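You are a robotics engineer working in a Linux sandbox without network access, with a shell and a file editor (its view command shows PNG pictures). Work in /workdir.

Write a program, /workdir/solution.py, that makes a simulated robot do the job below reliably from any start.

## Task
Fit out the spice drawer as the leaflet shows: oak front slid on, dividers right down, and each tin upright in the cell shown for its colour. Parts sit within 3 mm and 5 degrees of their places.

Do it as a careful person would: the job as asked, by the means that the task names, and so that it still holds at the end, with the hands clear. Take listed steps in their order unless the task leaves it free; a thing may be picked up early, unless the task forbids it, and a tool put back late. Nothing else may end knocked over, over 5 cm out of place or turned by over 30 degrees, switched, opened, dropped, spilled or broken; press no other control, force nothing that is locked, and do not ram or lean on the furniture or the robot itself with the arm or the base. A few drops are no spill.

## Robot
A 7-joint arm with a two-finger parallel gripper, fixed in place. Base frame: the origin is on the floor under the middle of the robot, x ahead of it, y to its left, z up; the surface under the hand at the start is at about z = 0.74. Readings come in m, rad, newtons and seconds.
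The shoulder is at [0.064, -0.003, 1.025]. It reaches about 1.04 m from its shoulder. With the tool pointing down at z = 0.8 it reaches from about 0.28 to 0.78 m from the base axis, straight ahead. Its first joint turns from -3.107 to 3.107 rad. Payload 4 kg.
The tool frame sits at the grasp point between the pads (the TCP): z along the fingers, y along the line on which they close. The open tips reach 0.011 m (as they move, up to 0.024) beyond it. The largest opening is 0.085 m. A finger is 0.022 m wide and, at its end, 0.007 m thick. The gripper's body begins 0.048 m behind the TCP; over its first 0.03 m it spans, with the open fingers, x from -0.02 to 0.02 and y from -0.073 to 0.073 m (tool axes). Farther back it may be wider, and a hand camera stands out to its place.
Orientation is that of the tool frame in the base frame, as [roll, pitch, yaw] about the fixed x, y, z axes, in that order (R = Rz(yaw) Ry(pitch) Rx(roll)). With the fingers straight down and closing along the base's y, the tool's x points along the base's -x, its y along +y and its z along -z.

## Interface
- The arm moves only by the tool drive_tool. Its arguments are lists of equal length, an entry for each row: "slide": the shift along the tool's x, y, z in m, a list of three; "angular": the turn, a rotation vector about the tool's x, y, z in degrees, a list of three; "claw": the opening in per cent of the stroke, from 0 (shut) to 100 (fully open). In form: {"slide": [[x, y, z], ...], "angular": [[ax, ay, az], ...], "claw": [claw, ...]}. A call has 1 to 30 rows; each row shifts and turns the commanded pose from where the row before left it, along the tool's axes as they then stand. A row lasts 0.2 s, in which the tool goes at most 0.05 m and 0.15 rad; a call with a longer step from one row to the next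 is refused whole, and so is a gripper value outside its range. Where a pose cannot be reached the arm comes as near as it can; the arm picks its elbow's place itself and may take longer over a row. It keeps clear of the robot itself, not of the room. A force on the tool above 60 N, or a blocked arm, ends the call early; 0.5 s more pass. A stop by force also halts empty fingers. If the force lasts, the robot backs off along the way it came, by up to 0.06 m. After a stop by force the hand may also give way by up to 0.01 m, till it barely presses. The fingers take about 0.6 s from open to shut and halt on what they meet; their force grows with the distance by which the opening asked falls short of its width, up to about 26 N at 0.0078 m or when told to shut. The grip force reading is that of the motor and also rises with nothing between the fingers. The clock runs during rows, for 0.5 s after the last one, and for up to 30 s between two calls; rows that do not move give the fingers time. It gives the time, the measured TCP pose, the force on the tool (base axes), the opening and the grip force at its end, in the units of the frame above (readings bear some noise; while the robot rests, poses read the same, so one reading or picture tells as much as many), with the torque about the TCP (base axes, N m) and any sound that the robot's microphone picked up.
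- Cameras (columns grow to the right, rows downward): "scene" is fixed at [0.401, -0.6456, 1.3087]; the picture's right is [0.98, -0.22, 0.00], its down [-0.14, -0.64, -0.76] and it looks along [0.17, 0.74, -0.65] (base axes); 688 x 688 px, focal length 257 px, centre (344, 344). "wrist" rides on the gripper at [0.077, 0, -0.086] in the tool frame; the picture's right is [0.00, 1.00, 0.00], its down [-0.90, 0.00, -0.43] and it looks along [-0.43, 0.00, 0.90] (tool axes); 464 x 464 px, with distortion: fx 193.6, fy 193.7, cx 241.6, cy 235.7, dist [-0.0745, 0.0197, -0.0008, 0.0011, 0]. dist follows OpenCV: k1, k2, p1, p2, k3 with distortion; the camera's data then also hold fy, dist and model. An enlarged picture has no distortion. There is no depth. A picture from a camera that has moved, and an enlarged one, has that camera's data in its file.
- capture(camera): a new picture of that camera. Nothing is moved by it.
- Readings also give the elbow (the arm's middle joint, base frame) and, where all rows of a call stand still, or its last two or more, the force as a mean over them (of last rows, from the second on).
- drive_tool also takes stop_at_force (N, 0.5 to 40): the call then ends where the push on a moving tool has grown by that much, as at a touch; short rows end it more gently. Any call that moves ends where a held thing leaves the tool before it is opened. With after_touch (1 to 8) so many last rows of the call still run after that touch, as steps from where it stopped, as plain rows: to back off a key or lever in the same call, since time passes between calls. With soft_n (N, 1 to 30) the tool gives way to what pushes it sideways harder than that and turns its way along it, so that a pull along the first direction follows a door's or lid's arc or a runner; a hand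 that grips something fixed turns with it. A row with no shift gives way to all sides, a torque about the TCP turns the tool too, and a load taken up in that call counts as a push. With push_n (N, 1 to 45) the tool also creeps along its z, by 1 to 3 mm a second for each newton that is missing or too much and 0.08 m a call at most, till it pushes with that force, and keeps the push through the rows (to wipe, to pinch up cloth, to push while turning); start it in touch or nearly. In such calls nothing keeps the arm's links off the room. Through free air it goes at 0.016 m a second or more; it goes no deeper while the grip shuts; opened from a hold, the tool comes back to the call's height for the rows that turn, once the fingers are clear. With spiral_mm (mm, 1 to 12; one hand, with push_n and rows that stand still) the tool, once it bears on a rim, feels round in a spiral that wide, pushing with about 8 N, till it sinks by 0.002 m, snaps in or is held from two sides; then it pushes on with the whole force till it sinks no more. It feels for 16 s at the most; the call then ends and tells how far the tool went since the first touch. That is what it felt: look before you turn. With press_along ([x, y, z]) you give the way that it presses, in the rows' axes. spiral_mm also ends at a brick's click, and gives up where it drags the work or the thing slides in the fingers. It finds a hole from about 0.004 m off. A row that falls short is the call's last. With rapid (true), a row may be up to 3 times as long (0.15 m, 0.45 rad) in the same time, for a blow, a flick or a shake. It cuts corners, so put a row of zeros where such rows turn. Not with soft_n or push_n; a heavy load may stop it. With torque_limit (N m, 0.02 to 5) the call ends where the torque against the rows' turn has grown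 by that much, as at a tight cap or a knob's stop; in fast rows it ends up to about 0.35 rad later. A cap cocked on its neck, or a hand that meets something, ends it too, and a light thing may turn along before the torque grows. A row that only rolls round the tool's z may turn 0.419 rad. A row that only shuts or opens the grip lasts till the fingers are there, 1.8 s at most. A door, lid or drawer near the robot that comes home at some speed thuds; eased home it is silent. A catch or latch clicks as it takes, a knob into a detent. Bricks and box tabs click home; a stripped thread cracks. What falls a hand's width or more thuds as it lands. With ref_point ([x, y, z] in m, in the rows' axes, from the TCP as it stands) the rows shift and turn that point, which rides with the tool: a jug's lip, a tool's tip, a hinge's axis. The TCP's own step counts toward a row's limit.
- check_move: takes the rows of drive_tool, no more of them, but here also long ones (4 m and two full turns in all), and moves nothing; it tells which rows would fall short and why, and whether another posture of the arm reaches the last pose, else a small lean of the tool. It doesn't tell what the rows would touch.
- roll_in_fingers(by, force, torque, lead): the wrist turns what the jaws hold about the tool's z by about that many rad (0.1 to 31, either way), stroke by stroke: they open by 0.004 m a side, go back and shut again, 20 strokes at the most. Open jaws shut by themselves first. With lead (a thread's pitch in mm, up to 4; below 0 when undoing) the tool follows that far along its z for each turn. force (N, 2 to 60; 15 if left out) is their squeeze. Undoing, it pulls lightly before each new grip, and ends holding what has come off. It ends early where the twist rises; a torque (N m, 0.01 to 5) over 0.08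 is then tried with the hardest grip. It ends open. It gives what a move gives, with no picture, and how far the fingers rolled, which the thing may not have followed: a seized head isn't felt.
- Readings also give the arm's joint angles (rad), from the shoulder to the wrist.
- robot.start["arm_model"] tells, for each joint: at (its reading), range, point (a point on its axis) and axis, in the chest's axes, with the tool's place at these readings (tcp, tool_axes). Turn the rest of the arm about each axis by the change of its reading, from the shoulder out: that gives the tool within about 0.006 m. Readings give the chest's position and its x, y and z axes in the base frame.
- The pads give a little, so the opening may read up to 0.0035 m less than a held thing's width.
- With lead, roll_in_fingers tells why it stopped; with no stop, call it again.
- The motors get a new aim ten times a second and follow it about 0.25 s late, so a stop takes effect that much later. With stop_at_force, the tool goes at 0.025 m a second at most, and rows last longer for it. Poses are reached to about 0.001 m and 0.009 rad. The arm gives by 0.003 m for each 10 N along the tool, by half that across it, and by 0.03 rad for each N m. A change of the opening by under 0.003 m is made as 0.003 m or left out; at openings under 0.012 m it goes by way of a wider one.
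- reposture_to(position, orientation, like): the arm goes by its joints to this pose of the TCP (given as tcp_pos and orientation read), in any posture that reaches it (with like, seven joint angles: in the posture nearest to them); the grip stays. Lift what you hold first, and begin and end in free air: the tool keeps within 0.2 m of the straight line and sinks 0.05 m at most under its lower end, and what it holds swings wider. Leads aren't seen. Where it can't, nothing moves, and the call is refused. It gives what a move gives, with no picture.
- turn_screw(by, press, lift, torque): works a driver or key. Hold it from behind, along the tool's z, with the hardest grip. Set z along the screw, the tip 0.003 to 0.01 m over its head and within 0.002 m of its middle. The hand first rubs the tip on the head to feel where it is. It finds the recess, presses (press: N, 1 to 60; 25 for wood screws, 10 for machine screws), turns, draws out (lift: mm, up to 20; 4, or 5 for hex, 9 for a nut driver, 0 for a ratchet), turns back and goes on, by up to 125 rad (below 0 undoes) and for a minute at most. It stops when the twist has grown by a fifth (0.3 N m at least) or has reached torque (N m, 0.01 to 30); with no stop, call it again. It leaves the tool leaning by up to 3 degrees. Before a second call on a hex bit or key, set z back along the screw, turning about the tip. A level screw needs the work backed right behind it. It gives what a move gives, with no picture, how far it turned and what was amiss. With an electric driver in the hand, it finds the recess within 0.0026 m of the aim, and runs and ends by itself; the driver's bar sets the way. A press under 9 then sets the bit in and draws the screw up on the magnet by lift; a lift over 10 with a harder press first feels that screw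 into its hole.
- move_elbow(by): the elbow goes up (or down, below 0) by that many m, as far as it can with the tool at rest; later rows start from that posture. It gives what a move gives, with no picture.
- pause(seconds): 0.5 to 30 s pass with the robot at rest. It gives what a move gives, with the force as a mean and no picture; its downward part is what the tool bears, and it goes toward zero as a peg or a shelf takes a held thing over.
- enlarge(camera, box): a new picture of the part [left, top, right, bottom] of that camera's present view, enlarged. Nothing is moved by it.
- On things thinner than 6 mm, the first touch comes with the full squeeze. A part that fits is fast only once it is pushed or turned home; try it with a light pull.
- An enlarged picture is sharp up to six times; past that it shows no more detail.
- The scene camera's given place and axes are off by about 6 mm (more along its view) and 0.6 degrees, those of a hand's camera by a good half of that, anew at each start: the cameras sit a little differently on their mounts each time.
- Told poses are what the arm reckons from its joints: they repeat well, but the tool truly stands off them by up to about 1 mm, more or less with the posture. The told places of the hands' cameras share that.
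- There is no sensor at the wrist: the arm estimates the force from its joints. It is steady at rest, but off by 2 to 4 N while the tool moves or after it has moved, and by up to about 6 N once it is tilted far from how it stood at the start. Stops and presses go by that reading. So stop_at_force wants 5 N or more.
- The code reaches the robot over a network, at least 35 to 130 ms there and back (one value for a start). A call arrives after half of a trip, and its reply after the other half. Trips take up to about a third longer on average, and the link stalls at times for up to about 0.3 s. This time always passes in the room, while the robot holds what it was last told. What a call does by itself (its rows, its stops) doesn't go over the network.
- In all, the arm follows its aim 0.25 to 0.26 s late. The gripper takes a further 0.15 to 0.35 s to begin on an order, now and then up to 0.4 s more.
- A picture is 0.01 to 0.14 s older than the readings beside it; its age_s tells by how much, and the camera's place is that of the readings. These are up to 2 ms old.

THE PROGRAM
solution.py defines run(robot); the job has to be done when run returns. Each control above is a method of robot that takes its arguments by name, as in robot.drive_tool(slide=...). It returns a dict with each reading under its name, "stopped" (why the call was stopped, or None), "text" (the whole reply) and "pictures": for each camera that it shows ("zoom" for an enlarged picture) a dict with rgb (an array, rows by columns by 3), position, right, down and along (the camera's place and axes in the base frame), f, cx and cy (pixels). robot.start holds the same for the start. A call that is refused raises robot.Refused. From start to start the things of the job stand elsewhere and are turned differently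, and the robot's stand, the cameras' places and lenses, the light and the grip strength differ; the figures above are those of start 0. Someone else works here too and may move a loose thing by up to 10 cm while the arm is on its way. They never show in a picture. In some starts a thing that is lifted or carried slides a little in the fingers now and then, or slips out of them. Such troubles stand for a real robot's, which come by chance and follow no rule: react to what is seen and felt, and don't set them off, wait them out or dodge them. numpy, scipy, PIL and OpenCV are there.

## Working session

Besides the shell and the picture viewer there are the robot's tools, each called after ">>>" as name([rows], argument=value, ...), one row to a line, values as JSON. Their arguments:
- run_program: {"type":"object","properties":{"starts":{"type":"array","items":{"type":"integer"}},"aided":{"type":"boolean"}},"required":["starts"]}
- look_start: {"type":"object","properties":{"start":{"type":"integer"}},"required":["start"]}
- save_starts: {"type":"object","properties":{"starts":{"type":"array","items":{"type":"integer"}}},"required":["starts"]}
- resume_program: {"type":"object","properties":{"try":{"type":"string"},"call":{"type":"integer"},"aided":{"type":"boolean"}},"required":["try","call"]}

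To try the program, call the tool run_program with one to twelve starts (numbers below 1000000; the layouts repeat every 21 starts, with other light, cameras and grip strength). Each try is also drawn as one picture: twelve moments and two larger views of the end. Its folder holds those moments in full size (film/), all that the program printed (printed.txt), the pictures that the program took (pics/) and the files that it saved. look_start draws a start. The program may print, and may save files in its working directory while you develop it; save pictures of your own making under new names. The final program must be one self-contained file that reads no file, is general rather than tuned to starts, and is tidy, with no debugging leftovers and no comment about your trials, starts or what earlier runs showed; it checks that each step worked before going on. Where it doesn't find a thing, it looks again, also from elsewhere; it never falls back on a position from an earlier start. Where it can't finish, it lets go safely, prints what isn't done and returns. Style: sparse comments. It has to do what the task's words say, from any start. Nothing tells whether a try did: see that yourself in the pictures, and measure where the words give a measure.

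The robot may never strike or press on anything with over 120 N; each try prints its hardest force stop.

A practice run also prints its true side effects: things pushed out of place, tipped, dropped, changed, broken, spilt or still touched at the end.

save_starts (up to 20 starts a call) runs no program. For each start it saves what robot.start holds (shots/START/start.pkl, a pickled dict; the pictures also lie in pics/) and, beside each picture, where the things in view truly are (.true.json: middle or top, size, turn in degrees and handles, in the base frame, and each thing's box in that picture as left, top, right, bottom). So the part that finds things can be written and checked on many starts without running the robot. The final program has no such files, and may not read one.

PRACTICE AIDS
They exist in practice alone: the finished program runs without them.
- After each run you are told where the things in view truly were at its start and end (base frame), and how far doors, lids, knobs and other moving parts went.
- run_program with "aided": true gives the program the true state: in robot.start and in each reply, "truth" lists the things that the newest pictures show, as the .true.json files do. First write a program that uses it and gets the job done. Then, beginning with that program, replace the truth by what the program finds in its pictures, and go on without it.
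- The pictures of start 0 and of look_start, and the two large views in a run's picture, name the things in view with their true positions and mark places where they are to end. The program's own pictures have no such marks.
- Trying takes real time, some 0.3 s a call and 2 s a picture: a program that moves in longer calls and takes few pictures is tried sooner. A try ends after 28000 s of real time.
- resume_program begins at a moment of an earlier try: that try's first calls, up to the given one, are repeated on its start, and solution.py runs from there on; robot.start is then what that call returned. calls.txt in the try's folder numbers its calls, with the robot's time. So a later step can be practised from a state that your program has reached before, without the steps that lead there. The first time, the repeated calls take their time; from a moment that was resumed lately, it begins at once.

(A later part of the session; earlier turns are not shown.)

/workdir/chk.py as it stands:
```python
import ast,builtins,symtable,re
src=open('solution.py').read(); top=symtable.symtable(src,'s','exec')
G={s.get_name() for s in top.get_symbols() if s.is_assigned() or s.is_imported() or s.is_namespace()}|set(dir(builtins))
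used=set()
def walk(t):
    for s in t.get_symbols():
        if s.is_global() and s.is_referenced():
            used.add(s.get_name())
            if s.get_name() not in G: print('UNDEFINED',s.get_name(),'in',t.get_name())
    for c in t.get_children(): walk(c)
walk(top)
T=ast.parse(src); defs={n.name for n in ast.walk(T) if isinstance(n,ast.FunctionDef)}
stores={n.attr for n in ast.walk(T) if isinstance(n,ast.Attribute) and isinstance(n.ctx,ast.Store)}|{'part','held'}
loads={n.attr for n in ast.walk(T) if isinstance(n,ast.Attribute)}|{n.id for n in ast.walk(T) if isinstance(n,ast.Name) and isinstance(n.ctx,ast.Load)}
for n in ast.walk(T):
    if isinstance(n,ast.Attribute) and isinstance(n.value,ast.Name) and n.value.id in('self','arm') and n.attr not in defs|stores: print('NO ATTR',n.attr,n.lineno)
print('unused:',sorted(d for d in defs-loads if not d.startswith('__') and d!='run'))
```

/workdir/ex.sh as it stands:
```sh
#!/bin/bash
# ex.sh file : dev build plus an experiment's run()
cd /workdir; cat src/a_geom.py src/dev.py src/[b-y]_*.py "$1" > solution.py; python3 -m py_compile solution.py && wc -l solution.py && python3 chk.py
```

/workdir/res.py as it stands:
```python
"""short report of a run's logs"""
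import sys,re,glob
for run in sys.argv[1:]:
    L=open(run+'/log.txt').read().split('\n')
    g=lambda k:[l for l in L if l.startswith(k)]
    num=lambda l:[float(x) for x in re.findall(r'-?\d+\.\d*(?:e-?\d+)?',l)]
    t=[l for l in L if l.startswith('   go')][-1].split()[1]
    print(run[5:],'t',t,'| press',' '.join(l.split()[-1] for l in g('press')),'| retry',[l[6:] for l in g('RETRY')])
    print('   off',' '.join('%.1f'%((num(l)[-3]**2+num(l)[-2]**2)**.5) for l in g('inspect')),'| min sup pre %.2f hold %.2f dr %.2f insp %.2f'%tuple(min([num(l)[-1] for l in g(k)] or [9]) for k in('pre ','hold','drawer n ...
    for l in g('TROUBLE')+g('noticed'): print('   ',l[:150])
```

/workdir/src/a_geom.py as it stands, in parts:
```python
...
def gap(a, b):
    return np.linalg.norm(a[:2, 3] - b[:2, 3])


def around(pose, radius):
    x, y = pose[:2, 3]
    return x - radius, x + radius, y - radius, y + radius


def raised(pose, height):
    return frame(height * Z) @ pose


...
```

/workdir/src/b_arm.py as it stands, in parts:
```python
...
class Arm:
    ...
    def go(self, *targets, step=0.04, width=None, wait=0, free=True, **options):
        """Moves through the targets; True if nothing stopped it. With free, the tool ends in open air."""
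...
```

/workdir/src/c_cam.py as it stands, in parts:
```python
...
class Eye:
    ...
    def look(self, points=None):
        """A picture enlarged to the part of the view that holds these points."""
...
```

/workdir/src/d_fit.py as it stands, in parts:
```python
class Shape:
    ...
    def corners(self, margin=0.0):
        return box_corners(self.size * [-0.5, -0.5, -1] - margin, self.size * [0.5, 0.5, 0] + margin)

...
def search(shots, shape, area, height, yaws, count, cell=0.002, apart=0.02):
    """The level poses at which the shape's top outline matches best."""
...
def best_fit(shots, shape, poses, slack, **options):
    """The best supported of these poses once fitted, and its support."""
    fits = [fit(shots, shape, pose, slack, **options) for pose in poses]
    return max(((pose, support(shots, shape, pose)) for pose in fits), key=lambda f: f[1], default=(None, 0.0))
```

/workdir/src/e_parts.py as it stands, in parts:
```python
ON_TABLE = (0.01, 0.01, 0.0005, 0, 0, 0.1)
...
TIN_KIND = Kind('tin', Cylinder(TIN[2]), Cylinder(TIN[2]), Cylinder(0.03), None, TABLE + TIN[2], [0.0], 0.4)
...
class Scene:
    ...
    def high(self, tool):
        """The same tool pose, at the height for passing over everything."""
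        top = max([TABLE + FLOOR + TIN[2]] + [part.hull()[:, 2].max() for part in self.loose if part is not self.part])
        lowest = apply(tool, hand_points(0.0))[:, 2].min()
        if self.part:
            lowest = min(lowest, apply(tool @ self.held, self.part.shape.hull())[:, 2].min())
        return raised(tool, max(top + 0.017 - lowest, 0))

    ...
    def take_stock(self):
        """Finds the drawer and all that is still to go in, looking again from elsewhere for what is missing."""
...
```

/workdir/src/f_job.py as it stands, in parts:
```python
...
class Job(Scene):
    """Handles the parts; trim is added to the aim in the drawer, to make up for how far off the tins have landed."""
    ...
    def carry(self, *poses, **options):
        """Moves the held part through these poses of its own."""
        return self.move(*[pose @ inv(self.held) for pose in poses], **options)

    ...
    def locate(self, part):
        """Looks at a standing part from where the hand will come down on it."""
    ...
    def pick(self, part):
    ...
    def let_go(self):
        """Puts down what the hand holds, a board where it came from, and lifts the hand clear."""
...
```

>>> run_program(starts=[63,64,65,66,67,68,69,70,71,72])

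```text
start 63: the program ran to its end; ended at 668 s after 357 calls; force stops 0; side effects: none; picture: runs/030_start63/film.png
truly, at the start (base frame, m): oak drawer front middle [0.751, -0.314, 0.786], turned 14.0 degrees; long divider middle [0.785, -0.006, 0.767], turned -85.0 degrees; short divider middle [0.715, -0.088, 0.767], turned -85.0 degrees; short divider middle [0.703, 0.063, 0.767], turned -85.0 degrees; short divider middle [0.753, -0.085, 0.767], turned -85.0 degrees; short divider middle [0.741, 0.066, 0.767], turned -85.0 degrees; cinnamon tin middle [0.505, 0.166, 0.782], turned -154.0 degrees; paprika tin middle [0.388, 0.165, 0.782], turned 8.0 degrees; turmeric tin middle [0.42, -0.275, 0.782], turned -114.0 degrees; thyme tin middle [0.71, 0.175, 0.782], turned -78.0 degrees; cloves tin middle [0.566, 0.255, 0.782], turned 50.0 degrees; ginger tin middle [0.635, -0.302, 0.782], turned 130.0 degrees; poppy seeds tin middle [0.746, 0.271, 0.782], turned -94.0 degrees; mace tin middle [0.594, 0.148, 0.782], turned -100.0 degrees; nutmeg tin middle [0.597, -0.395, 0.782], turned -82.0 degrees; juniper tin middle [0.528, -0.283, 0.782], turned -68.0 degrees
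truly, at the end (base frame, m): oak drawer front middle [0.568, -0.228, 0.787], turned -90.0 degrees; long divider middle [0.567, -0.061, 0.769], turned -89.0 degrees; short divider middle [0.566, 0.029, 0.769], turned -180.0 degrees; short divider middle [0.568, -0.151, 0.769], turned -180.0 degrees; short divider middle [0.567, -0.031, 0.769], turned -180.0 degrees; short divider middle [0.567, -0.091, 0.769], turned -180.0 degrees; cinnamon tin middle [0.595, 0.058, 0.789], turned -129.0 degrees; paprika tin middle [0.596, -0.001, 0.789], turned -63.0 degrees; turmeric tin middle [0.597, -0.06, 0.789], turned -125.0 degrees; thyme tin middle [0.598, -0.12, 0.789], turned -137.0 degrees; cloves tin middle [0.598, -0.181, 0.789], turned -21.0 degrees; ginger tin middle [0.537, 0.058, 0.789], turned -157.0 degrees; poppy seeds tin middle [0.537, -0.002, 0.789], turned -161.0 degrees; mace tin middle [0.536, -0.061, 0.789], turned 156.0 degrees; nutmeg tin middle [0.537, -0.121, 0.789], turned -90.0 degrees; juniper tin middle [0.537, -0.181, 0.789], turned -36.0 degrees
The drawer is fitted out.

start 64: the program ran to its end; ended at 685 s after 366 calls; force stops 0; side effects: none; picture: runs/030_start64/film.png
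truly, at the start (base frame, m): oak drawer front middle [0.721, -0.293, 0.786], turned -35.0 degrees; long divider middle [0.786, 0.022, 0.767], turned -95.0 degrees; short divider middle [0.703, -0.046, 0.767], turned -95.0 degrees; short divider middle [0.718, 0.105, 0.767], turned -95.0 degrees; short divider middle [0.741, -0.05, 0.767], turned -95.0 degrees; short divider middle [0.755, 0.102, 0.767], turned -95.0 degrees; cinnamon tin middle [0.639, 0.317, 0.782], turned -157.0 degrees; paprika tin middle [0.412, 0.111, 0.782], turned 94.0 degrees; turmeric tin middle [0.403, -0.364, 0.782], turned -152.0 degrees; thyme tin middle [0.698, 0.233, 0.782], turned -60.0 degrees; cloves tin middle [0.517, 0.221, 0.782], turned -60.0 degrees; ginger tin middle [0.703, -0.161, 0.782], turned -151.0 degrees; poppy seeds tin middle [0.768, 0.318, 0.782], turned -139.0 degrees; mace tin middle [0.613, 0.213, 0.782], turned -81.0 degrees; nutmeg tin middle [0.551, -0.28, 0.782], turned -40.0 degrees; juniper tin middle [0.44, -0.218, 0.782], turned -62.0 degrees
truly, at the end (base frame, m): oak drawer front middle [0.571, -0.176, 0.787], turned -90.0 degrees; long divider middle [0.572, -0.01, 0.769], turned 90.0 degrees; short divider middle [0.573, 0.021, 0.769], turned 180.0 degrees; short divider middle [0.572, -0.1, 0.769], turned 180.0 degrees; short divider middle [0.571, -0.039, 0.769], turned 180.0 degrees; short divider middle [0.573, 0.08, 0.769], turned 180.0 degrees; cinnamon tin middle [0.604, 0.111, 0.789], turned -142.0 degrees; paprika tin middle [0.603, 0.051, 0.789], turned 122.0 degrees; turmeric tin middle [0.604, -0.011, 0.789], turned -151.0 degrees; thyme tin middle [0.601, -0.071, 0.789], turned -126.0 degrees; cloves tin middle [0.602, -0.13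, 0.789], turned -131.0 degrees; ginger tin middle [0.542, 0.111, 0.789], turned -93.0 degrees; poppy seeds tin middle [0.543, 0.05, 0.789], turned -118.0 degrees; mace tin middle [0.542, -0.01, 0.789], turned -148.0 degrees; nutmeg tin middle [0.541, -0.069, 0.789], turned -56.0 degrees; juniper tin middle [0.541, -0.13, 0.789], turned -77.0 degrees
The drawer is fitted out.

start 65: the program ran to its end; ended at 729 s after 409 calls; force stops 0; side effects: none; picture: runs/030_start65/film.png
truly, at the start (base frame, m): oak drawer front middle [0.775, -0.306, 0.786], turned 9.0 degrees; long divider middle [0.788, -0.021, 0.767], turned -90.0 degrees; short divider middle [0.712, -0.097, 0.767], turned -90.0 degrees; short divider middle [0.712, 0.055, 0.767], turned -90.0 degrees; short divider middle [0.75, -0.097, 0.767], turned -90.0 degrees; short divider middle [0.75, 0.055, 0.767], turned -90.0 degrees; cinnamon tin middle [0.649, 0.264, 0.782], turned 63.0 degrees; paprika tin middle [0.508, 0.16, 0.782], turned -129.0 degrees; turmeric tin middle [0.479, -0.436, 0.782], turned -60.0 degrees; thyme tin middle [0.728, 0.168, 0.782], turned -81.0 degrees; cloves tin middle [0.419, 0.277, 0.782], turned -52.0 degrees; ginger tin middle [0.664, -0.307, 0.782], turned -153.0 degrees; poppy seeds tin middle [0.745, 0.242, 0.782], turned -81.0 degrees; mace tin middle [0.609, 0.178, 0.782], turned -102.0 degrees; nutmeg tin middle [0.539, -0.304, 0.782], turned -74.0 degrees; juniper tin middle [0.45, -0.283, 0.782], turned -80.0 degrees
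truly, at the end (base frame, m): oak drawer front middle [0.572, -0.23, 0.787], turned -90.0 degrees; long divider middle [0.572, -0.062, 0.769], turned 90.0 degrees; short divider middle [0.572, 0.028, 0.769], turned -180.0 degrees; short divider middle [0.572, -0.032, 0.769], turned 180.0 degrees; short divider middle [0.572, -0.093, 0.769], turned 180.0 degrees; short divider middle [0.572, -0.153, 0.769], turned 180.0 degrees; cinnamon tin middle [0.603, 0.057, 0.789], turned 84.0 degrees; paprika tin middle [0.603, -0.001, 0.789], turned 166.0 degrees; turmeric tin middle [0.603, -0.063, 0.789], turned -56.0 degrees; thyme tin middle [0.603, -0.122, 0.789], turned -155.0 degrees; cloves tin middle [0.603, -0.182, 0.789], turned -134.0 degrees; ginger tin middle [0.543, 0.058, 0.789], turned -81.0 degrees; poppy seeds tin middle [0.543, -0.003, 0.789], turned -146.0 degrees; mace tin middle [0.542, -0.062, 0.789], turned -167.0 degrees; nutmeg tin middle [0.542, -0.122, 0.789], turned -87.0 degrees; juniper tin middle [0.542, -0.182, 0.789], turned -89.0 degrees
cinnamon tin: a tin has been moved
The drawer is fitted out.

start 66: the program ran to its end; ended at 665 s after 364 calls; force stops 0; side effects: none; picture: runs/030_start66/film.png
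truly, at the start (base frame, m): oak drawer front middle [0.753, -0.295, 0.786], turned 37.0 degrees; long divider middle [0.766, 0.046, 0.767], turned -94.0 degrees; short divider middle [0.685, -0.024, 0.767], turned -94.0 degrees; short divider middle [0.695, 0.127, 0.767], turned -94.0 degrees; short divider middle [0.723, -0.027, 0.767], turned -94.0 degrees; short divider middle [0.733, 0.125, 0.767], turned -94.0 degrees; cinnamon tin middle [0.608, 0.315, 0.782], turned -124.0 degrees; paprika tin middle [0.538, 0.208, 0.782], turned -90.0 degrees; turmeric tin middle [0.429, -0.255, 0.782], turned -84.0 degrees; thyme tin middle [0.702, 0.233, 0.782], turned -74.0 degrees; cloves tin middle [0.464, 0.339, 0.782], turned -37.0 degrees; ginger tin middle [0.615, -0.238, 0.782], turned -102.0 degrees; poppy seeds tin middle [0.683, 0.316, 0.782], turned -94.0 degrees; mace tin middle [0.624, 0.22, 0.782], turned -92.0 degrees; nutmeg tin middle [0.603, -0.365, 0.782], turned -94.0 degrees; juniper tin middle [0.509, -0.292, 0.782], turned -33.0 degrees
truly, at the end (base frame, m): oak drawer front middle [0.575, -0.178, 0.787], turned -90.0 degrees; long divider middle [0.576, -0.011, 0.769], turned 90.0 degrees; short divider middle [0.576, 0.019, 0.769], turned -180.0 degrees; short divider middle [0.576, 0.079, 0.769], turned 180.0 degrees; short divider middle [0.575, -0.041, 0.769], turned 180.0 degrees; short divider middle [0.575, -0.1, 0.769], turned 180.0 degrees; cinnamon tin middle [0.607, 0.109, 0.789], turned -109.0 degrees; paprika tin middle [0.607, 0.049, 0.789], turned -68.0 degrees; turmeric tin middle [0.606, -0.012, 0.789], turned -94.0 degrees; thyme tin middle [0.607, -0.072, 0.789], turned -139.0 degrees; cloves tin middle [0.607, -0.132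, 0.789], turned -122.0 degrees; ginger tin middle [0.547, 0.111, 0.789], turned 11.0 degrees; poppy seeds tin middle [0.546, 0.05, 0.789], turned -76.0 degrees; mace tin middle [0.546, -0.011, 0.789], turned -159.0 degrees; nutmeg tin middle [0.546, -0.071, 0.789], turned -105.0 degrees; juniper tin middle [0.546, -0.131, 0.789], turned -46.0 degrees
The drawer is fitted out.

start 67: the program ran to its end; ended at 670 s after 373 calls; force stops 0; side effects: none; picture: runs/030_start67/film.png
truly, at the start (base frame, m): oak drawer front middle [0.739, -0.37, 0.786], turned -16.0 degrees; long divider middle [0.768, -0.081, 0.767], turned -91.0 degrees; short divider middle [0.691, -0.156, 0.767], turned -91.0 degrees; short divider middle [0.693, -0.004, 0.767], turned -91.0 degrees; short divider middle [0.729, -0.157, 0.767], turned -91.0 degrees; short divider middle [0.731, -0.005, 0.767], turned -91.0 degrees; cinnamon tin middle [0.687, 0.218, 0.782], turned -113.0 degrees; paprika tin middle [0.571, 0.102, 0.782], turned -134.0 degrees; turmeric tin middle [0.494, -0.435, 0.782], turned 55.0 degrees; thyme tin middle [0.753, 0.119, 0.782], turned -48.0 degrees; cloves tin middle [0.601, 0.215, 0.782], turned -58.0 degrees; ginger tin middle [0.631, -0.339, 0.782], turned -132.0 degrees; poppy seeds tin middle [0.767, 0.205, 0.782], turned -15.0 degrees; mace tin middle [0.667, 0.129, 0.782], turned -70.0 degrees; nutmeg tin middle [0.595, -0.436, 0.782], turned -50.0 degrees; juniper tin middle [0.504, -0.352, 0.782], turned -145.0 degrees
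truly, at the end (base frame, m): oak drawer front middle [0.572, -0.275, 0.787], turned -91.0 degrees; long divider middle [0.575, -0.108, 0.769], turned 89.0 degrees; short divider middle [0.573, -0.198, 0.769], turned 179.0 degrees; short divider middle [0.575, -0.078, 0.769], turned 179.0 degrees; short divider middle [0.575, -0.018, 0.769], turned 179.0 degrees; short divider middle [0.574, -0.138, 0.769], turned 179.0 degrees; cinnamon tin middle [0.608, 0.013, 0.789], turned -88.0 degrees; paprika tin middle [0.607, -0.05, 0.789], turned 124.0 degrees; turmeric tin middle [0.605, -0.108, 0.789], turned 55.0 degrees; thyme tin middle [0.604, -0.169, 0.789], turned -103.0 degrees; cloves tin middle [0.604, -0.229, 0.789], turned -125.0 degrees; ginger tin middle [0.546, 0.013, 0.789], turned -56.0 degrees; poppy seeds tin middle [0.546, -0.048, 0.789], turned -77.0 degrees; mace tin middle [0.545, -0.108, 0.789], turned -128.0 degrees; nutmeg tin middle [0.544, -0.168, 0.789], turned -57.0 degrees; juniper tin middle [0.543, -0.227, 0.789], turned -152.0 degrees
ginger tin: the tin is no longer where it was
The drawer is fitted out.

start 68: the program ran to its end; ended at 637 s after 352 calls; force stops 0; side effects: none; picture: runs/030_start68/film.png
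truly, at the start (base frame, m): oak drawer front middle [0.757, -0.377, 0.786], turned -4.0 degrees; long divider middle [0.774, -0.068, 0.767], turned -79.0 degrees; short divider middle [0.715, -0.157, 0.767], turned -79.0 degrees; short divider middle [0.685, -0.008, 0.767], turned -79.0 degrees; short divider middle [0.752, -0.15, 0.767], turned -79.0 degrees; short divider middle [0.722, -0.001, 0.767], turned -79.0 degrees; cinnamon tin middle [0.634, 0.244, 0.782], turned -95.0 degrees; paprika tin middle [0.395, 0.049, 0.782], turned -102.0 degrees; turmeric tin middle [0.491, -0.484, 0.782], turned -70.0 degrees; thyme tin middle [0.743, 0.135, 0.782], turned -82.0 degrees; cloves tin middle [0.564, 0.212, 0.782], turned -87.0 degrees; ginger tin middle [0.687, -0.316, 0.782], turned -126.0 degrees; poppy seeds tin middle [0.713, 0.226, 0.782], turned -77.0 degrees; mace tin middle [0.632, 0.127, 0.782], turned -87.0 degrees; nutmeg tin middle [0.694, -0.397, 0.782], turned -82.0 degrees; juniper tin middle [0.491, -0.405, 0.782], turned -87.0 degrees
truly, at the end (base frame, m): oak drawer front middle [0.568, -0.277, 0.787], turned -90.0 degrees; long divider middle [0.568, -0.11, 0.769], turned 90.0 degrees; short divider middle [0.568, -0.2, 0.769], turned 180.0 degrees; short divider middle [0.568, -0.14, 0.769], turned 180.0 degrees; short divider middle [0.568, -0.08, 0.769], turned -180.0 degrees; short divider middle [0.568, -0.019, 0.769], turned -180.0 degrees; cinnamon tin middle [0.597, 0.011, 0.789], turned -73.0 degrees; paprika tin middle [0.597, -0.051, 0.789], turned -155.0 degrees; turmeric tin middle [0.598, -0.11, 0.789], turned -67.0 degrees; thyme tin middle [0.598, -0.169, 0.789], turned -139.0 degrees; cloves tin middle [0.598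, -0.229, 0.789], turned -155.0 degrees; ginger tin middle [0.537, 0.01, 0.789], turned -54.0 degrees; poppy seeds tin middle [0.537, -0.05, 0.789], turned -142.0 degrees; mace tin middle [0.537, -0.11, 0.789], turned -145.0 degrees; nutmeg tin middle [0.538, -0.17, 0.789], turned -95.0 degrees; juniper tin middle [0.537, -0.23, 0.789], turned -89.0 degrees
The drawer is fitted out.

start 69: the program ran to its end; ended at 941 s after 475 calls; force stops 0; side effects: none; picture: runs/030_start69/film.png
truly, at the start (base frame, m): oak drawer front middle [0.795, -0.246, 0.786], turned -3.0 degrees; long divider middle [0.764, 0.026, 0.767], turned -79.0 degrees; short divider middle [0.704, -0.063, 0.767], turned -79.0 degrees; short divider middle [0.675, 0.086, 0.767], turned -79.0 degrees; short divider middle [0.742, -0.055, 0.767], turned -79.0 degrees; short divider middle [0.712, 0.094, 0.767], turned -79.0 degrees; cinnamon tin middle [0.614, 0.319, 0.782], turned -120.0 degrees; paprika tin middle [0.561, 0.218, 0.782], turned -96.0 degrees; turmeric tin middle [0.421, -0.277, 0.782], turned -130.0 degrees; thyme tin middle [0.722, 0.225, 0.782], turned -70.0 degrees; cloves tin middle [0.422, 0.247, 0.782], turned -65.0 degrees; ginger tin middle [0.615, -0.23, 0.782], turned -133.0 degrees; poppy seeds tin middle [0.713, 0.325, 0.782], turned -132.0 degrees; mace tin middle [0.637, 0.222, 0.782], turned -105.0 degrees; nutmeg tin middle [0.556, -0.365, 0.782], turned -49.0 degrees; juniper tin middle [0.397, -0.164, 0.782], turned 106.0 degrees
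truly, at the end (base frame, m): oak drawer front middle [0.571, -0.175, 0.787], turned -91.0 degrees; long divider middle [0.572, -0.007, 0.769], turned 90.0 degrees; short divider middle [0.572, -0.038, 0.769], turned 179.0 degrees; short divider middle [0.571, -0.097, 0.769], turned 179.0 degrees; short divider middle [0.573, 0.083, 0.769], turned 180.0 degrees; short divider middle [0.572, 0.023, 0.769], turned 180.0 degrees; cinnamon tin middle [0.605, 0.113, 0.789], turned -106.0 degrees; paprika tin middle [0.604, 0.054, 0.789], turned -75.0 degrees; turmeric tin middle [0.604, -0.008, 0.789], turned -138.0 degrees; thyme tin middle [0.603, -0.069, 0.789], turned -135.0 degrees; cloves tin middle [0.603, -0.127, 0.789], turned -144.0 degrees; ginger tin middle [0.543, 0.111, 0.789], turned -6.0 degrees; poppy seeds tin middle [0.544, 0.054, 0.789], turned -104.0 degrees; mace tin middle [0.543, -0.009, 0.789], turned -172.0 degrees; nutmeg tin middle [0.542, -0.068, 0.789], turned -58.0 degrees; juniper tin middle [0.542, -0.127, 0.789], turned 87.0 degrees
oak front: the oak front slipped out of the fingers
poppy seed tin: the tin slipped out of the fingers
The drawer is fitted out.

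start 70: the program ran to its end; ended at 679 s after 371 calls; force stops 0; side effects: none; picture: runs/030_start70/film.png
truly, at the start (base frame, m): oak drawer front middle [0.698, -0.365, 0.786], turned 13.0 degrees; long divider middle [0.793, -0.048, 0.767], turned -91.0 degrees; short divider middle [0.716, -0.122, 0.767], turned -91.0 degrees; short divider middle [0.719, 0.03, 0.767], turned -91.0 degrees; short divider middle [0.754, -0.123, 0.767], turned -91.0 degrees; short divider middle [0.757, 0.029, 0.767], turned -91.0 degrees; cinnamon tin middle [0.614, 0.286, 0.782], turned -131.0 degrees; paprika tin middle [0.52, 0.169, 0.782], turned -74.0 degrees; turmeric tin middle [0.43, -0.26, 0.782], turned -96.0 degrees; thyme tin middle [0.708, 0.159, 0.782], turned -66.0 degrees; cloves tin middle [0.431, 0.187, 0.782], turned 85.0 degrees; ginger tin middle [0.628, -0.302, 0.782], turned -100.0 degrees; poppy seeds tin middle [0.71, 0.257, 0.782], turned -122.0 degrees; mace tin middle [0.62, 0.165, 0.782], turned -84.0 degrees; nutmeg tin middle [0.484, -0.418, 0.782], turned 26.0 degrees; juniper tin middle [0.506, -0.302, 0.782], turned -27.0 degrees
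truly, at the end (base frame, m): oak drawer front middle [0.567, -0.229, 0.787], turned -90.0 degrees; long divider middle [0.567, -0.062, 0.769], turned 90.0 degrees; short divider middle [0.568, -0.032, 0.769], turned 180.0 degrees; short divider middle [0.568, -0.152, 0.769], turned 180.0 degrees; short divider middle [0.567, 0.029, 0.769], turned 180.0 degrees; short divider middle [0.567, -0.092, 0.769], turned -180.0 degrees; cinnamon tin middle [0.596, 0.058, 0.789], turned -113.0 degrees; paprika tin middle [0.598, -0.002, 0.789], turned -139.0 degrees; turmeric tin middle [0.596, -0.062, 0.789], turned -105.0 degrees; thyme tin middle [0.597, -0.122, 0.789], turned -125.0 degrees; cloves tin middle [0.596, -0.181, 0.789], turned 14.0 degrees; ginger tin middle [0.538, 0.059, 0.789], turned -27.0 degrees; poppy seeds tin middle [0.537, -0.002, 0.789], turned 171.0 degrees; mace tin middle [0.538, -0.061, 0.789], turned -145.0 degrees; nutmeg tin middle [0.537, -0.121, 0.789], turned 25.0 degrees; juniper tin middle [0.536, -0.182, 0.789], turned -38.0 degrees
The drawer is fitted out.

start 71: the program ran to its end; ended at 1033 s after 507 calls; force stops 0; side effects: none; picture: runs/030_start71/film.png
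truly, at the start (base frame, m): oak drawer front middle [0.705, -0.363, 0.786], turned -11.0 degrees; long divider middle [0.751, -0.07, 0.767], turned -91.0 degrees; short divider middle [0.674, -0.145, 0.767], turned -91.0 degrees; short divider middle [0.676, 0.007, 0.767], turned -91.0 degrees; short divider middle [0.712, -0.145, 0.767], turned -91.0 degrees; short divider middle [0.714, 0.007, 0.767], turned -91.0 degrees; cinnamon tin middle [0.507, 0.109, 0.782], turned -135.0 degrees; paprika tin middle [0.442, 0.016, 0.782], turned -68.0 degrees; turmeric tin middle [0.433, -0.444, 0.782], turned -73.0 degrees; thyme tin middle [0.743, 0.126, 0.782], turned -99.0 degrees; cloves tin middle [0.486, 0.195, 0.782], turned -24.0 degrees; ginger tin middle [0.615, -0.37, 0.782], turned -104.0 degrees; poppy seeds tin middle [0.706, 0.223, 0.782], turned -118.0 degrees; mace tin middle [0.624, 0.106, 0.782], turned -77.0 degrees; nutmeg tin middle [0.537, -0.418, 0.782], turned -70.0 degrees; juniper tin middle [0.461, -0.316, 0.782], turned -88.0 degrees
truly, at the end (base frame, m): oak drawer front middle [0.567, -0.28, 0.787], turned -91.0 degrees; long divider middle [0.569, -0.113, 0.769], turned 89.0 degrees; short divider middle [0.568, -0.203, 0.769], turned -1.0 degrees; short divider middle [0.569, -0.143, 0.769], turned 179.0 degrees; short divider middle [0.569, -0.083, 0.769], turned 179.0 degrees; short divider middle [0.57, -0.023, 0.769], turned 179.0 degrees; cinnamon tin middle [0.603, 0.007, 0.789], turned 109.0 degrees; paprika tin middle [0.6, -0.055, 0.789], turned -116.0 degrees; turmeric tin middle [0.6, -0.114, 0.789], turned -69.0 degrees; thyme tin middle [0.599, -0.174, 0.789], turned -155.0 degrees; cloves tin middle [0.597, -0.235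, 0.789], turned -94.0 degrees; ginger tin middle [0.542, 0.007, 0.789], turned -26.0 degrees; poppy seeds tin middle [0.54, -0.053, 0.789], turned 179.0 degrees; mace tin middle [0.539, -0.113, 0.789], turned -132.0 degrees; nutmeg tin middle [0.538, -0.173, 0.789], turned -74.0 degrees; juniper tin middle [0.538, -0.232, 0.789], turned -141.0 degrees
cinnamon tin: the tin slipped out of the fingers
cinnamon tin: the tin slipped out of the fingers
The drawer is fitted out.

start 72: the program ran to its end; ended at 1751 s after 747 calls; force stops 0; side effects: sd mace on the floor; picture: runs/030_start72/film.png
truly, at the start (base frame, m): oak drawer front middle [0.729, -0.351, 0.786], turned -20.0 degrees; long divider middle [0.75, -0.035, 0.767], turned -91.0 degrees; short divider middle [0.673, -0.109, 0.767], turned -91.0 degrees; short divider middle [0.676, 0.043, 0.767], turned -91.0 degrees; short divider middle [0.711, -0.11, 0.767], turned -91.0 degrees; short divider middle [0.714, 0.042, 0.767], turned -91.0 degrees; cinnamon tin middle [0.622, 0.288, 0.782], turned -140.0 degrees; paprika tin middle [0.52, 0.169, 0.782], turned -78.0 degrees; turmeric tin middle [0.42, -0.336, 0.782], turned -106.0 degrees; thyme tin middle [0.714, 0.177, 0.782], turned -92.0 degrees; cloves tin middle [0.461, 0.287, 0.782], turned -58.0 degrees; ginger tin middle [0.635, -0.313, 0.782], turned -176.0 degrees; poppy seeds tin middle [0.723, 0.288, 0.782], turned -113.0 degrees; mace tin middle [0.62, 0.18, 0.782], turned -116.0 degrees; nutmeg tin middle [0.604, -0.428, 0.782], turned 25.0 degrees; juniper tin middle [0.547, -0.33, 0.782], turned -53.0 degrees
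truly, at the end (base frame, m): oak drawer front middle [0.567, -0.224, 0.787], turned -90.0 degrees; long divider middle [0.567, -0.058, 0.769], turned 90.0 degrees; short divider middle [0.568, -0.148, 0.769], turned 180.0 degrees; short divider middle [0.568, 0.033, 0.769], turned 180.0 degrees; short divider middle [0.567, -0.088, 0.769], turned 180.0 degrees; short divider middle [0.568, -0.027, 0.769], turned 180.0 degrees; cinnamon tin middle [0.598, 0.063, 0.789], turned -123.0 degrees; paprika tin middle [0.598, 0.003, 0.789], turned -54.0 degrees; turmeric tin middle [0.598, -0.058, 0.789], turned -109.0 degrees; thyme tin middle [0.598, -0.117, 0.789], turned -152.0 degrees; cloves tin middle [0.597, -0.177, 0.789], turned -139.0 degrees; ginger tin middle [0.537, 0.063, 0.789], turned -103.0 degrees; poppy seeds tin middle [0.538, 0.003, 0.789], turned -91.0 degrees; nutmeg tin middle [0.536, -0.117, 0.789], turned 18.0 degrees; juniper tin middle [0.537, -0.178, 0.789], turned -64.0 degrees; spice drawer box middle [0.568, -0.061, 0.769], turned -90.0 degrees
mace tin: the tin slipped out of the fingers
mace tin: the mace tin is not to be found
mace tin: the mace tin is not to be found
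Not done: mace tin
```

```bash
cd /workdir; python3 res.py runs/030_*; grep -n 'TROUBLE' runs/030_start72/log.txt; awk '/TROUBLE/{exit} {a[NR%14]=$0} END{for(i=NR;i<NR+14;i++) print a[i%14]}' runs/030_start72/log.txt | cut -c1-260
```

```text
030_start63 t 668.4 | press -0.3 0.0 0.1 -0.1 0.0 0.0 | retry []
   off 1.3 0.4 1.5 0.2 0.3 0.3 1.1 1.3 0.6 0.4 0.3 1.0 0.8 0.2 0.2 0.7 1.0 1.2 0.5 0.5 0.4 1.0 0.7 0.2 0.3 0.9 | min sup pre 0.53 hold 0.12 dr 0.41 insp 0.41 margin 9.3 closer 1
030_start64 t 685.2 | press -0.3 -0.2 -0.1 -0.1 0.0 -0.2 | retry []
   off 1.3 0.4 2.9 1.8 0.3 0.3 0.4 0.5 1.4 0.4 1.5 0.7 1.4 1.2 0.5 0.2 0.7 0.5 1.4 1.0 1.4 0.5 0.9 0.7 0.5 0.3 | min sup pre 0.42 hold 0.43 dr 0.36 insp 0.46 margin 2.9 closer 0
030_start65 t 729.1 | press -0.1 0.0 -0.1 0.1 -0.1 0.1 | retry []
   off 0.5 0.5 0.1 1.3 0.6 0.3 0.7 1.8 1.8 2.0 2.1 1.1 0.8 1.5 1.1 1.3 0.5 0.1 0.3 1.1 1.3 1.5 0.4 1.1 0.8 1.2 0.4 0.3 0.3 | min sup pre 0.49 hold 0.47 dr 0.41 insp 0.39 margin 6.2 closer 2
    TROUBLE 355.4 a tin has been moved
    noticed [0.6727 0.1438 0.825 ] 0.5009355188269135
030_start66 t 665.2 | press -0.2 -0.2 -0.1 -0.1 -0.1 0.1 | retry []
   off 0.9 0.6 0.7 2.9 1.1 2.3 0.7 1.8 1.2 0.7 1.3 1.0 1.3 0.9 1.0 0.8 0.9 1.4 1.1 0.6 1.3 1.3 1.0 0.6 0.8 0.8 0.9 | min sup pre 0.45 hold 0.42 dr 0.40 insp 0.44 margin 9.9 closer 1
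030_start67 t 669.9 | press 0.9 1.0 0.9 1.0 1.0 1.0 | retry []
   off 0.4 0.6 1.6 3.1 0.4 1.9 1.4 1.2 0.8 0.5 0.5 0.5 0.9 0.9 1.0 0.3 1.4 1.2 0.3 0.6 0.6 0.3 0.9 0.8 0.9 0.3 | min sup pre 0.08 hold 0.44 dr 0.49 insp 0.43 margin 9.9 closer 0
    TROUBLE 481.1 the tin is no longer where it was
030_start68 t 636.5 | press -1.5 -1.4 -1.3 -1.2 -1.5 -1.6 | retry []
   off 1.2 0.5 0.3 0.2 0.1 0.2 0.4 1.2 0.4 0.4 0.8 0.5 0.4 0.1 0.3 0.4 0.4 1.7 0.5 0.2 0.7 1.0 0.1 0.5 0.2 0.5 | min sup pre 0.50 hold 0.26 dr 0.51 insp 0.46 margin 8.3 closer 0
030_start69 t 940.8 | press -0.1 0.1 0.1 -0.3 0.1 0.2 | retry []
   off 0.4 0.2 2.9 1.4 0.1 0.5 1.0 1.1 0.4 0.6 1.0 1.6 1.4 1.0 1.2 0.5 0.7 1.2 1.2 0.3 0.7 1.1 1.4 0.8 1.2 0.6 0.6 | min sup pre 0.48 hold 0.25 dr 0.44 insp 0.45 margin 11.1 closer 3
    TROUBLE 73.9 the oak front slipped out of the fingers
    TROUBLE 783.1 the tin slipped out of the fingers
030_start70 t 679.0 | press 0.0 0.3 0.1 0.4 0.2 0.1 | retry []
   off 0.9 0.7 1.2 0.3 1.4 0.2 1.9 0.6 1.8 1.0 0.5 1.4 0.9 1.2 0.3 1.0 0.4 0.7 0.7 0.9 1.4 1.4 0.9 1.1 0.7 0.4 0.5 0.7 | min sup pre 0.49 hold 0.23 dr 0.41 insp 0.40 margin 7.9 closer 1
030_start71 t 1033.4 | press 0.0 0.1 0.2 0.0 0.4 0.0 | retry []
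   off 1.3 0.5 0.6 0.4 0.2 3.0 1.5 0.9 0.7 1.0 1.2 0.9 0.7 0.4 0.2 0.7 1.5 1.4 0.2 1.0 1.4 1.5 0.4 0.6 0.2 0.4 | min sup pre 0.53 hold 0.27 dr 0.47 insp 0.41 margin 9.8 closer 6
    TROUBLE 360.1 the tin slipped out of the fingers
    TROUBLE 564.1 the tin slipped out of the fingers
030_start72 t 1751.1 | press -0.4 0.2 0.0 -0.1 0.0 0.0 | retry []
   off 1.0 0.6 1.0 0.1 0.4 1.3 1.0 0.3 0.6 0.4 0.3 0.3 0.1 0.2 0.4 | min sup pre 0.46 hold 0.19 dr 0.37 insp 0.33 margin 1.8 closer 6
    TROUBLE 609.5 the tin slipped out of the fingers
    TROUBLE 966.6 the mace tin is not to be found
    TROUBLE 1341.6 the mace tin is not to be found
555:TROUBLE 609.5 the tin slipped out of the fingers
917:TROUBLE 966.6 the mace tin is not to be found
1289:TROUBLE 1341.6 the mace tin is not to be found
choose mace tin margin 6.2
grasp tin 0.0 [0.62   0.1812 0.8192] yaw 18 lean [-0. -0.  0.] 0.048 0.072 pad [ 0.     0.    -5.917]
   go 598.8 [0.62   0.1813 0.873 ] miss [ 1.805 -0.678 -1.13 ] [-0.035 -0.173  0.349] F [-1.2 -0.1  0.8] w 0.0803 el 1.31 q [ 0.2  0.8 -0.3  1.2  0.2  1.2 -0.2]  
== pre tin
   shot 88 pre tin
pre [0.62   0.1817 0.8252] moved [0.026 0.489 0.068] -0.0 support 0.7
== wide
   shot 89 wide
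grasp tin 0.0 [0.62   0.1817 0.8193] yaw 18 lean [ 0. -0.  0.] 0.048 0.072 pad [ 0.     0.    -5.917]
   go 600.5 [0.62   0.1817 0.8794] miss [ 0.823 -0.494  0.447] [ 0.091 -0.003  0.278] F [-1.5 -0.9  1. ] w 0.0727 el 1.31 q [ 0.2  0.8 -0.3  1.2  0.2  1.2 -0.1]  
   go 603.8 [0.62   0.1817 0.8193] miss [ 0.573 -0.334 -0.365] [ 0.089 -0.06   0.164] F [-1.9  0.4  0.9] w 0.0724 el 1.29 q [ 0.2  0.9 -0.3  1.2  0.3  1.  -0.2]  
   go 606.4 [0.6201 0.1817 0.8196] miss [ 0.558 -0.367 -0.092] [0.071 0.01  0.303] F [-1.8  0.4  1. ] w 0.0475 el 1.29 q [ 0.2  0.9 -0.3  1.2  0.3  1.  -0.2]  
   go 607.8 [0.6201 0.1817 0.8396] miss [ 0.653 -0.161  0.408] [0.071 0.01  0.303] F [-0.6  1.2 -1.4] w 0.0475 el 1.30 q [ 0.2  0.9 -0.3  1.2  0.3  1.1 -0.2]  
   go 609.5 [0.6203 0.1816 0.9283] miss [ 0.017 -0.091  0.04 ] [0.174 0.066 0.253] F [-1.   0.   0.1] w 0.0364 el 1.33 q [ 0.2  0.8 -0.3  1.1  0.2  1.3 -0.1]  stopped in row 5: the held thing left the tool; the commanded pose is now the measured one
```

View /workdir/runs/030_start72/film.png

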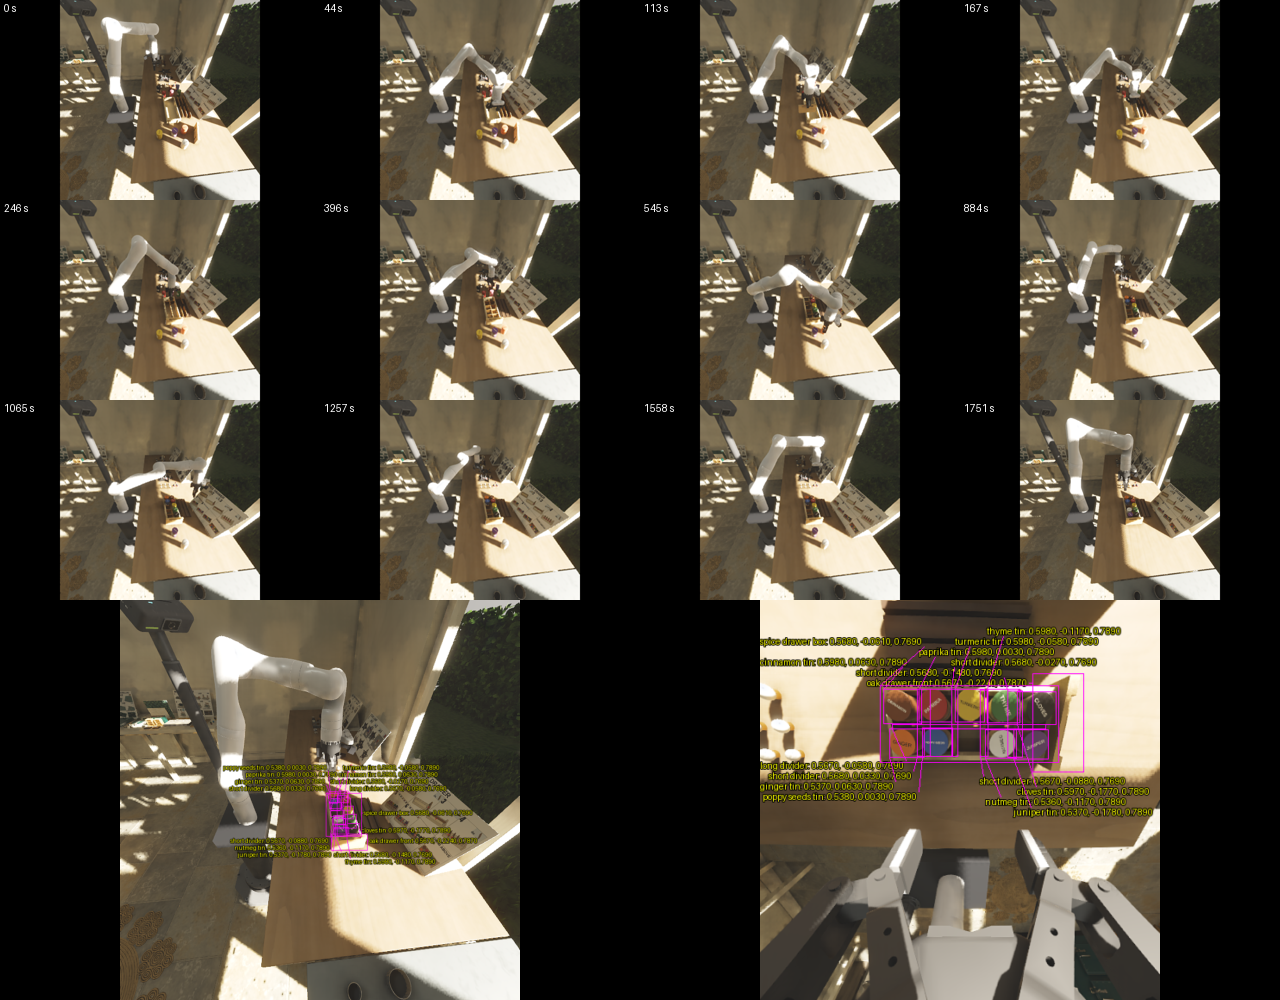

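```bash
cd /workdir; for r in runs/020_* runs/028_* runs/030_*; do grep -n 'TROUBLE.*tin slipped' $r/log.txt | while IFS=: read n rest; do echo "$r"; head -$n $r/log.txt | grep '^   go\|^hold\|^grasp' | tail -4 | sed 's/miss.*\] \[.*\] F/F/; s/el .*\]//' | cut -c1-130; tail -n +$n $r/log.txt | awk '/^choose|^grasp/{exit} /^near tin|^closer tin/' | tail -2 | cut -c1-100; done; done
```

```text
runs/020_start52
   go 674.1 [ 0.4337 -0.3652  0.8189] F [-1. -1.  0.] w 0.0725  
   go 676.4 [ 0.4337 -0.3652  0.8189] F [-0.9 -0.8 -0.3] w 0.0473  
   go 677.9 [ 0.4337 -0.3652  0.8389] F [-1.2 -0.7 -0.5] w 0.0473  
   go 678.8 [ 0.4337 -0.3653  0.9287] F [ 0.2 -1.  -0.5] w 0.0249  stopped in row 3: the held thing left the tool; the commanded p
runs/028_start59
   go 743.0 [0.7142 0.319  0.8411] F [1.3 0.4 0.5] w 0.0477   
   go 744.6 [0.7141 0.3191 0.93  ] F [ 0.6  0.2 -0.6] w 0.0481   
hold [ 0.127 -0.137 -7.964] [-0.003 -0.002  0.   ] 0.57
   go 745.3 [0.5311 0.0534 0.9379] F [0.3 0.8 0.5] w 0.0155   stopped in row 1: the held thing left the tool; the commanded pose i
near tin [0.6641 0.4073 0.7696] 107 96 support 0.34 square 0.46 None
near tin [0.6634 0.4112 0.7633] -73 89 support 0.53 square 0.48 None
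runs/028_start74
   go 730.8 [0.6269 0.446  0.8203] F [-1.6 -1.1 -0.5] w 0.0724   
   go 733.5 [0.627  0.4459 0.8206] F [-1.6 -0.8  1.3] w 0.0479   
   go 734.9 [0.627  0.446  0.8406] F [-1.5  0.4 -1.7] w 0.0479   
   go 736.2 [0.627  0.4459 0.93  ] F [-1.6  0.6 -0.2] w 0.0252   stopped in row 5: the held thing left the tool; the commanded pos
near tin [0.6734 0.3839 0.7648] 127 90 support 0.42 square 0.41 None
near tin [0.6733 0.3844 0.7646] -56 88 support 0.34 square 0.31 None
runs/030_start69
   go 777.4 [0.7118 0.3254 0.8203] F [1.8 2.5 1.3] w 0.0728   
   go 780.2 [0.7118 0.3253 0.8206] F [1.9 2.  1. ] w 0.0479   
   go 781.5 [0.7118 0.3254 0.8406] F [ 0.8  0.8 -0.7] w 0.0479   
   go 783.1 [0.7118 0.3254 0.9294] F [-0.4  2.3  0.8] w 0.0343   stopped in row 5: the held thing left the tool; the commanded pos
runs/030_start71
   go 354.5 [0.5068 0.1091 0.819 ] F [ 0.  -0.9 -0.1] w 0.0725   
   go 357.1 [0.5068 0.109  0.8195] F [ 0.4 -1.3  1.7] w 0.0475   
   go 358.6 [0.5068 0.109  0.8395] F [ 0.7 -2.  -1.4] w 0.0475   
   go 360.1 [0.5067 0.1092 0.9287] F [ 0.4 -0.5 -0.9] w 0.0331   stopped in row 5: the held thing left the tool; the commanded pos
near tin [0.5552 0.1009 0.7643] -32 89 support 0.47 square 0.46 None
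near tin [0.5557 0.1009 0.7642] -34 89 support 0.49 square 0.44 None
runs/030_start71
   go 557.9 [ 0.4352 -0.5657  0.819 ] F [ 0.5 -2.2 -0.8] w 0.072   
   go 561.1 [ 0.4352 -0.5657  0.8188] F [ 0.2 -1.9 -0.5] w 0.0475   
   go 562.6 [ 0.4352 -0.5657  0.8388] F [ 0.6 -0.8 -2.1] w 0.0475   
   go 564.1 [ 0.4352 -0.5658  0.9284] F [-0.1 -1.2 -0.8] w 0.0367   stopped in row 5: the held thing left the tool; the commanded 
near tin [ 0.3725 -0.6054  0.7647] -145 88 support 0.46 square 0.45 None
near tin [ 0.3722 -0.6056  0.7642] -152 89 support 0.56 square 0.53 None
runs/030_start72
   go 603.8 [0.62   0.1817 0.8193] F [-1.9  0.4  0.9] w 0.0724   
   go 606.4 [0.6201 0.1817 0.8196] F [-1.8  0.4  1. ] w 0.0475   
   go 607.8 [0.6201 0.1817 0.8396] F [-0.6  1.2 -1.4] w 0.0475   
   go 609.5 [0.6203 0.1816 0.9283] F [-1.   0.   0.1] w 0.0364   stopped in row 5: the held thing left the tool; the commanded pos
near tin [ 0.8485 -0.0278  0.7835] 111 119 support 0.14 square 0.00 None
near tin [0.8273 0.1362 0.8022] 117 132 support 0.10 square 0.00 None
```

```bash
cd /workdir; cat > dev/e11.py <<'E'


def run(robot):
    """Dev: lets each tin go upright from some height by opening the fingers."""
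    job = Job(robot); arm = job.arm
    job.take_stock()
    tins = [t for t in job.loose if t.kind is TIN_KIND]
    for k, tin in enumerate(tins):
        h = (0.04, 0.06, 0.085)[k % 3]
        try:
            job.locate(tin); job.pick(tin)
            job.carry(raised(tin.pose, h))
            arm.go(width=0.06, wait=8, free=False)
            job.part, arm.load = None, np.zeros(3)
            arm.go(job.high(arm.aim), width=0.08, wait=3)
            shot = job.eye.look(tin.corners(0.05))
            g = search([shot], tin.shape, around(tin.pose, 0.04), tin.pose[2, 3], [0.0], 2)
            pose, score = best_fit([shot], tin.shape, g, ON_TABLE)
            print(h, 'moved %.0f mm' % (gap(pose, tin.pose) * 1e3), 'support %.2f' % score)
            tin.pose = pose
        except Trouble as e:
            print(h, e); job.let_go()
E
./ex.sh dev/e11.py
```

```text
1631 solution.py
unused: []
```

>>> run_program(starts=[63,68])

```text
start 63: the program ran to its end; ended at 254 s after 145 calls; force stops 0; side effects: none; picture: runs/031_start63/film.png
truly, at the start (base frame, m): oak drawer front middle [0.751, -0.314, 0.786], turned 14.0 degrees; long divider middle [0.785, -0.006, 0.767], turned -85.0 degrees; short divider middle [0.715, -0.088, 0.767], turned -85.0 degrees; short divider middle [0.703, 0.063, 0.767], turned -85.0 degrees; short divider middle [0.753, -0.085, 0.767], turned -85.0 degrees; short divider middle [0.741, 0.066, 0.767], turned -85.0 degrees; cinnamon tin middle [0.505, 0.166, 0.782], turned -154.0 degrees; paprika tin middle [0.388, 0.165, 0.782], turned 8.0 degrees; turmeric tin middle [0.42, -0.275, 0.782], turned -114.0 degrees; thyme tin middle [0.71, 0.175, 0.782], turned -78.0 degrees; cloves tin middle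 [0.566, 0.255, 0.782], turned 50.0 degrees; ginger tin middle [0.635, -0.302, 0.782], turned 130.0 degrees; poppy seeds tin middle [0.746, 0.271, 0.782], turned -94.0 degrees; mace tin middle [0.594, 0.148, 0.782], turned -100.0 degrees; nutmeg tin middle [0.597, -0.395, 0.782], turned -82.0 degrees; juniper tin middle [0.528, -0.283, 0.782], turned -68.0 degrees
truly, at the end (base frame, m): oak drawer front middle [0.751, -0.314, 0.786], turned 14.0 degrees; long divider middle [0.785, -0.006, 0.767], turned -85.0 degrees; short divider middle [0.715, -0.088, 0.767], turned -85.0 degrees; short divider middle [0.703, 0.063, 0.767], turned -85.0 degrees; short divider middle [0.753, -0.085, 0.767], turned -85.0 degrees; short divider middle [0.741, 0.066, 0.767], turned -85.0 degrees; cinnamon tin middle [0.471, 0.145, 0.764], turned -28.0 degrees; paprika tin middle [0.388, -0.039, 0.764], turned 78.0 degrees; turmeric tin middle [0.42, -0.276, 0.782], turned -81.0 degrees; thyme tin middle [0.789, 0.209, 0.782], turned -81.0 degrees; cloves tin middle [0.565, 0.255, 0.782], turned 30.0 degrees; ginger tin middle [0.634, -0.302, 0.782], turned 152.0 degrees; poppy seeds tin middle [0.746, 0.271, 0.782], turned -94.0 degrees; mace tin middle [0.555, 0.131, 0.764], turned 105.0 degrees; nutmeg tin middle [0.596, -0.395, 0.782], turned -44.0 degrees; juniper tin middle [0.524, -0.285, 0.782], turned -37.0 degrees
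0.04 moved 27 mm support 0.17
0.06 moved 0 mm support 0.70
0.085 moved 1 mm support 0.66
0.04 moved 1 mm support 0.71
0.06 a tin has been moved
0.085 moved 4 mm support 0.59
0.04 the tin is no longer where it was
0.06 moved 37 mm support 0.04
0.085 moved 0 mm support 0.41
0.04 moved 51 mm support 0.16

start 68: the program ran to its end; ended at 246 s after 146 calls; force stops 0; side effects: none; picture: runs/031_start68/film.png
truly, at the start (base frame, m): oak drawer front middle [0.757, -0.377, 0.786], turned -4.0 degrees; long divider middle [0.774, -0.068, 0.767], turned -79.0 degrees; short divider middle [0.715, -0.157, 0.767], turned -79.0 degrees; short divider middle [0.685, -0.008, 0.767], turned -79.0 degrees; short divider middle [0.752, -0.15, 0.767], turned -79.0 degrees; short divider middle [0.722, -0.001, 0.767], turned -79.0 degrees; cinnamon tin middle [0.634, 0.244, 0.782], turned -95.0 degrees; paprika tin middle [0.395, 0.049, 0.782], turned -102.0 degrees; turmeric tin middle [0.491, -0.484, 0.782], turned -70.0 degrees; thyme tin middle [0.743, 0.135, 0.782], turned -82.0 degrees; cloves tin middle [0.564, 0.212, 0.782], turned -87.0 degrees; ginger tin middle [0.687, -0.316, 0.782], turned -126.0 degrees; poppy seeds tin middle [0.713, 0.226, 0.782], turned -77.0 degrees; mace tin middle [0.632, 0.127, 0.782], turned -87.0 degrees; nutmeg tin middle [0.694, -0.397, 0.782], turned -82.0 degrees; juniper tin middle [0.491, -0.405, 0.782], turned -87.0 degrees
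truly, at the end (base frame, m): oak drawer front middle [0.795, -0.379, 0.749], turned 7.0 degrees; long divider middle [0.774, -0.068, 0.767], turned -79.0 degrees; short divider middle [0.715, -0.157, 0.767], turned -79.0 degrees; short divider middle [0.685, -0.008, 0.767], turned -79.0 degrees; short divider middle [0.752, -0.15, 0.767], turned -79.0 degrees; short divider middle [0.722, -0.001, 0.767], turned -79.0 degrees; cinnamon tin middle [0.639, 0.185, 0.764], turned 52.0 degrees; paprika tin middle [0.311, -0.296, 0.764], turned 70.0 degrees; turmeric tin middle [0.559, -0.478, 0.764], turned 134.0 degrees; thyme tin middle [0.802, 0.107, 0.764], turned -62.0 degrees; cloves tin middle [0.564, 0.211, 0.782], turned -112.0 degrees; ginger tin middle [0.69, -0.244, 0.764], turned 14.0 degrees; poppy seeds tin middle [0.763, 0.295, 0.764], turned 109.0 degrees; mace tin middle [0.631, 0.127, 0.782], turned -100.0 degrees; nutmeg tin middle [0.699, -0.489, 0.764], turned 10.0 degrees; juniper tin middle [0.526, -0.304, 0.764], turned 103.0 degrees
0.04 moved 45 mm support 0.13
0.06 moved 1 mm support 0.73
0.085 moved 22 mm support 0.09
0.04 moved 41 mm support 0.13
0.06 moved 42 mm support 0.16
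0.085 moved 23 mm support 0.04
0.04 moved 42 mm support 0.04
0.06 moved 37 mm support 0.09
0.085 moved 47 mm support 0.08
0.04 moved 0 mm support 0.43
```

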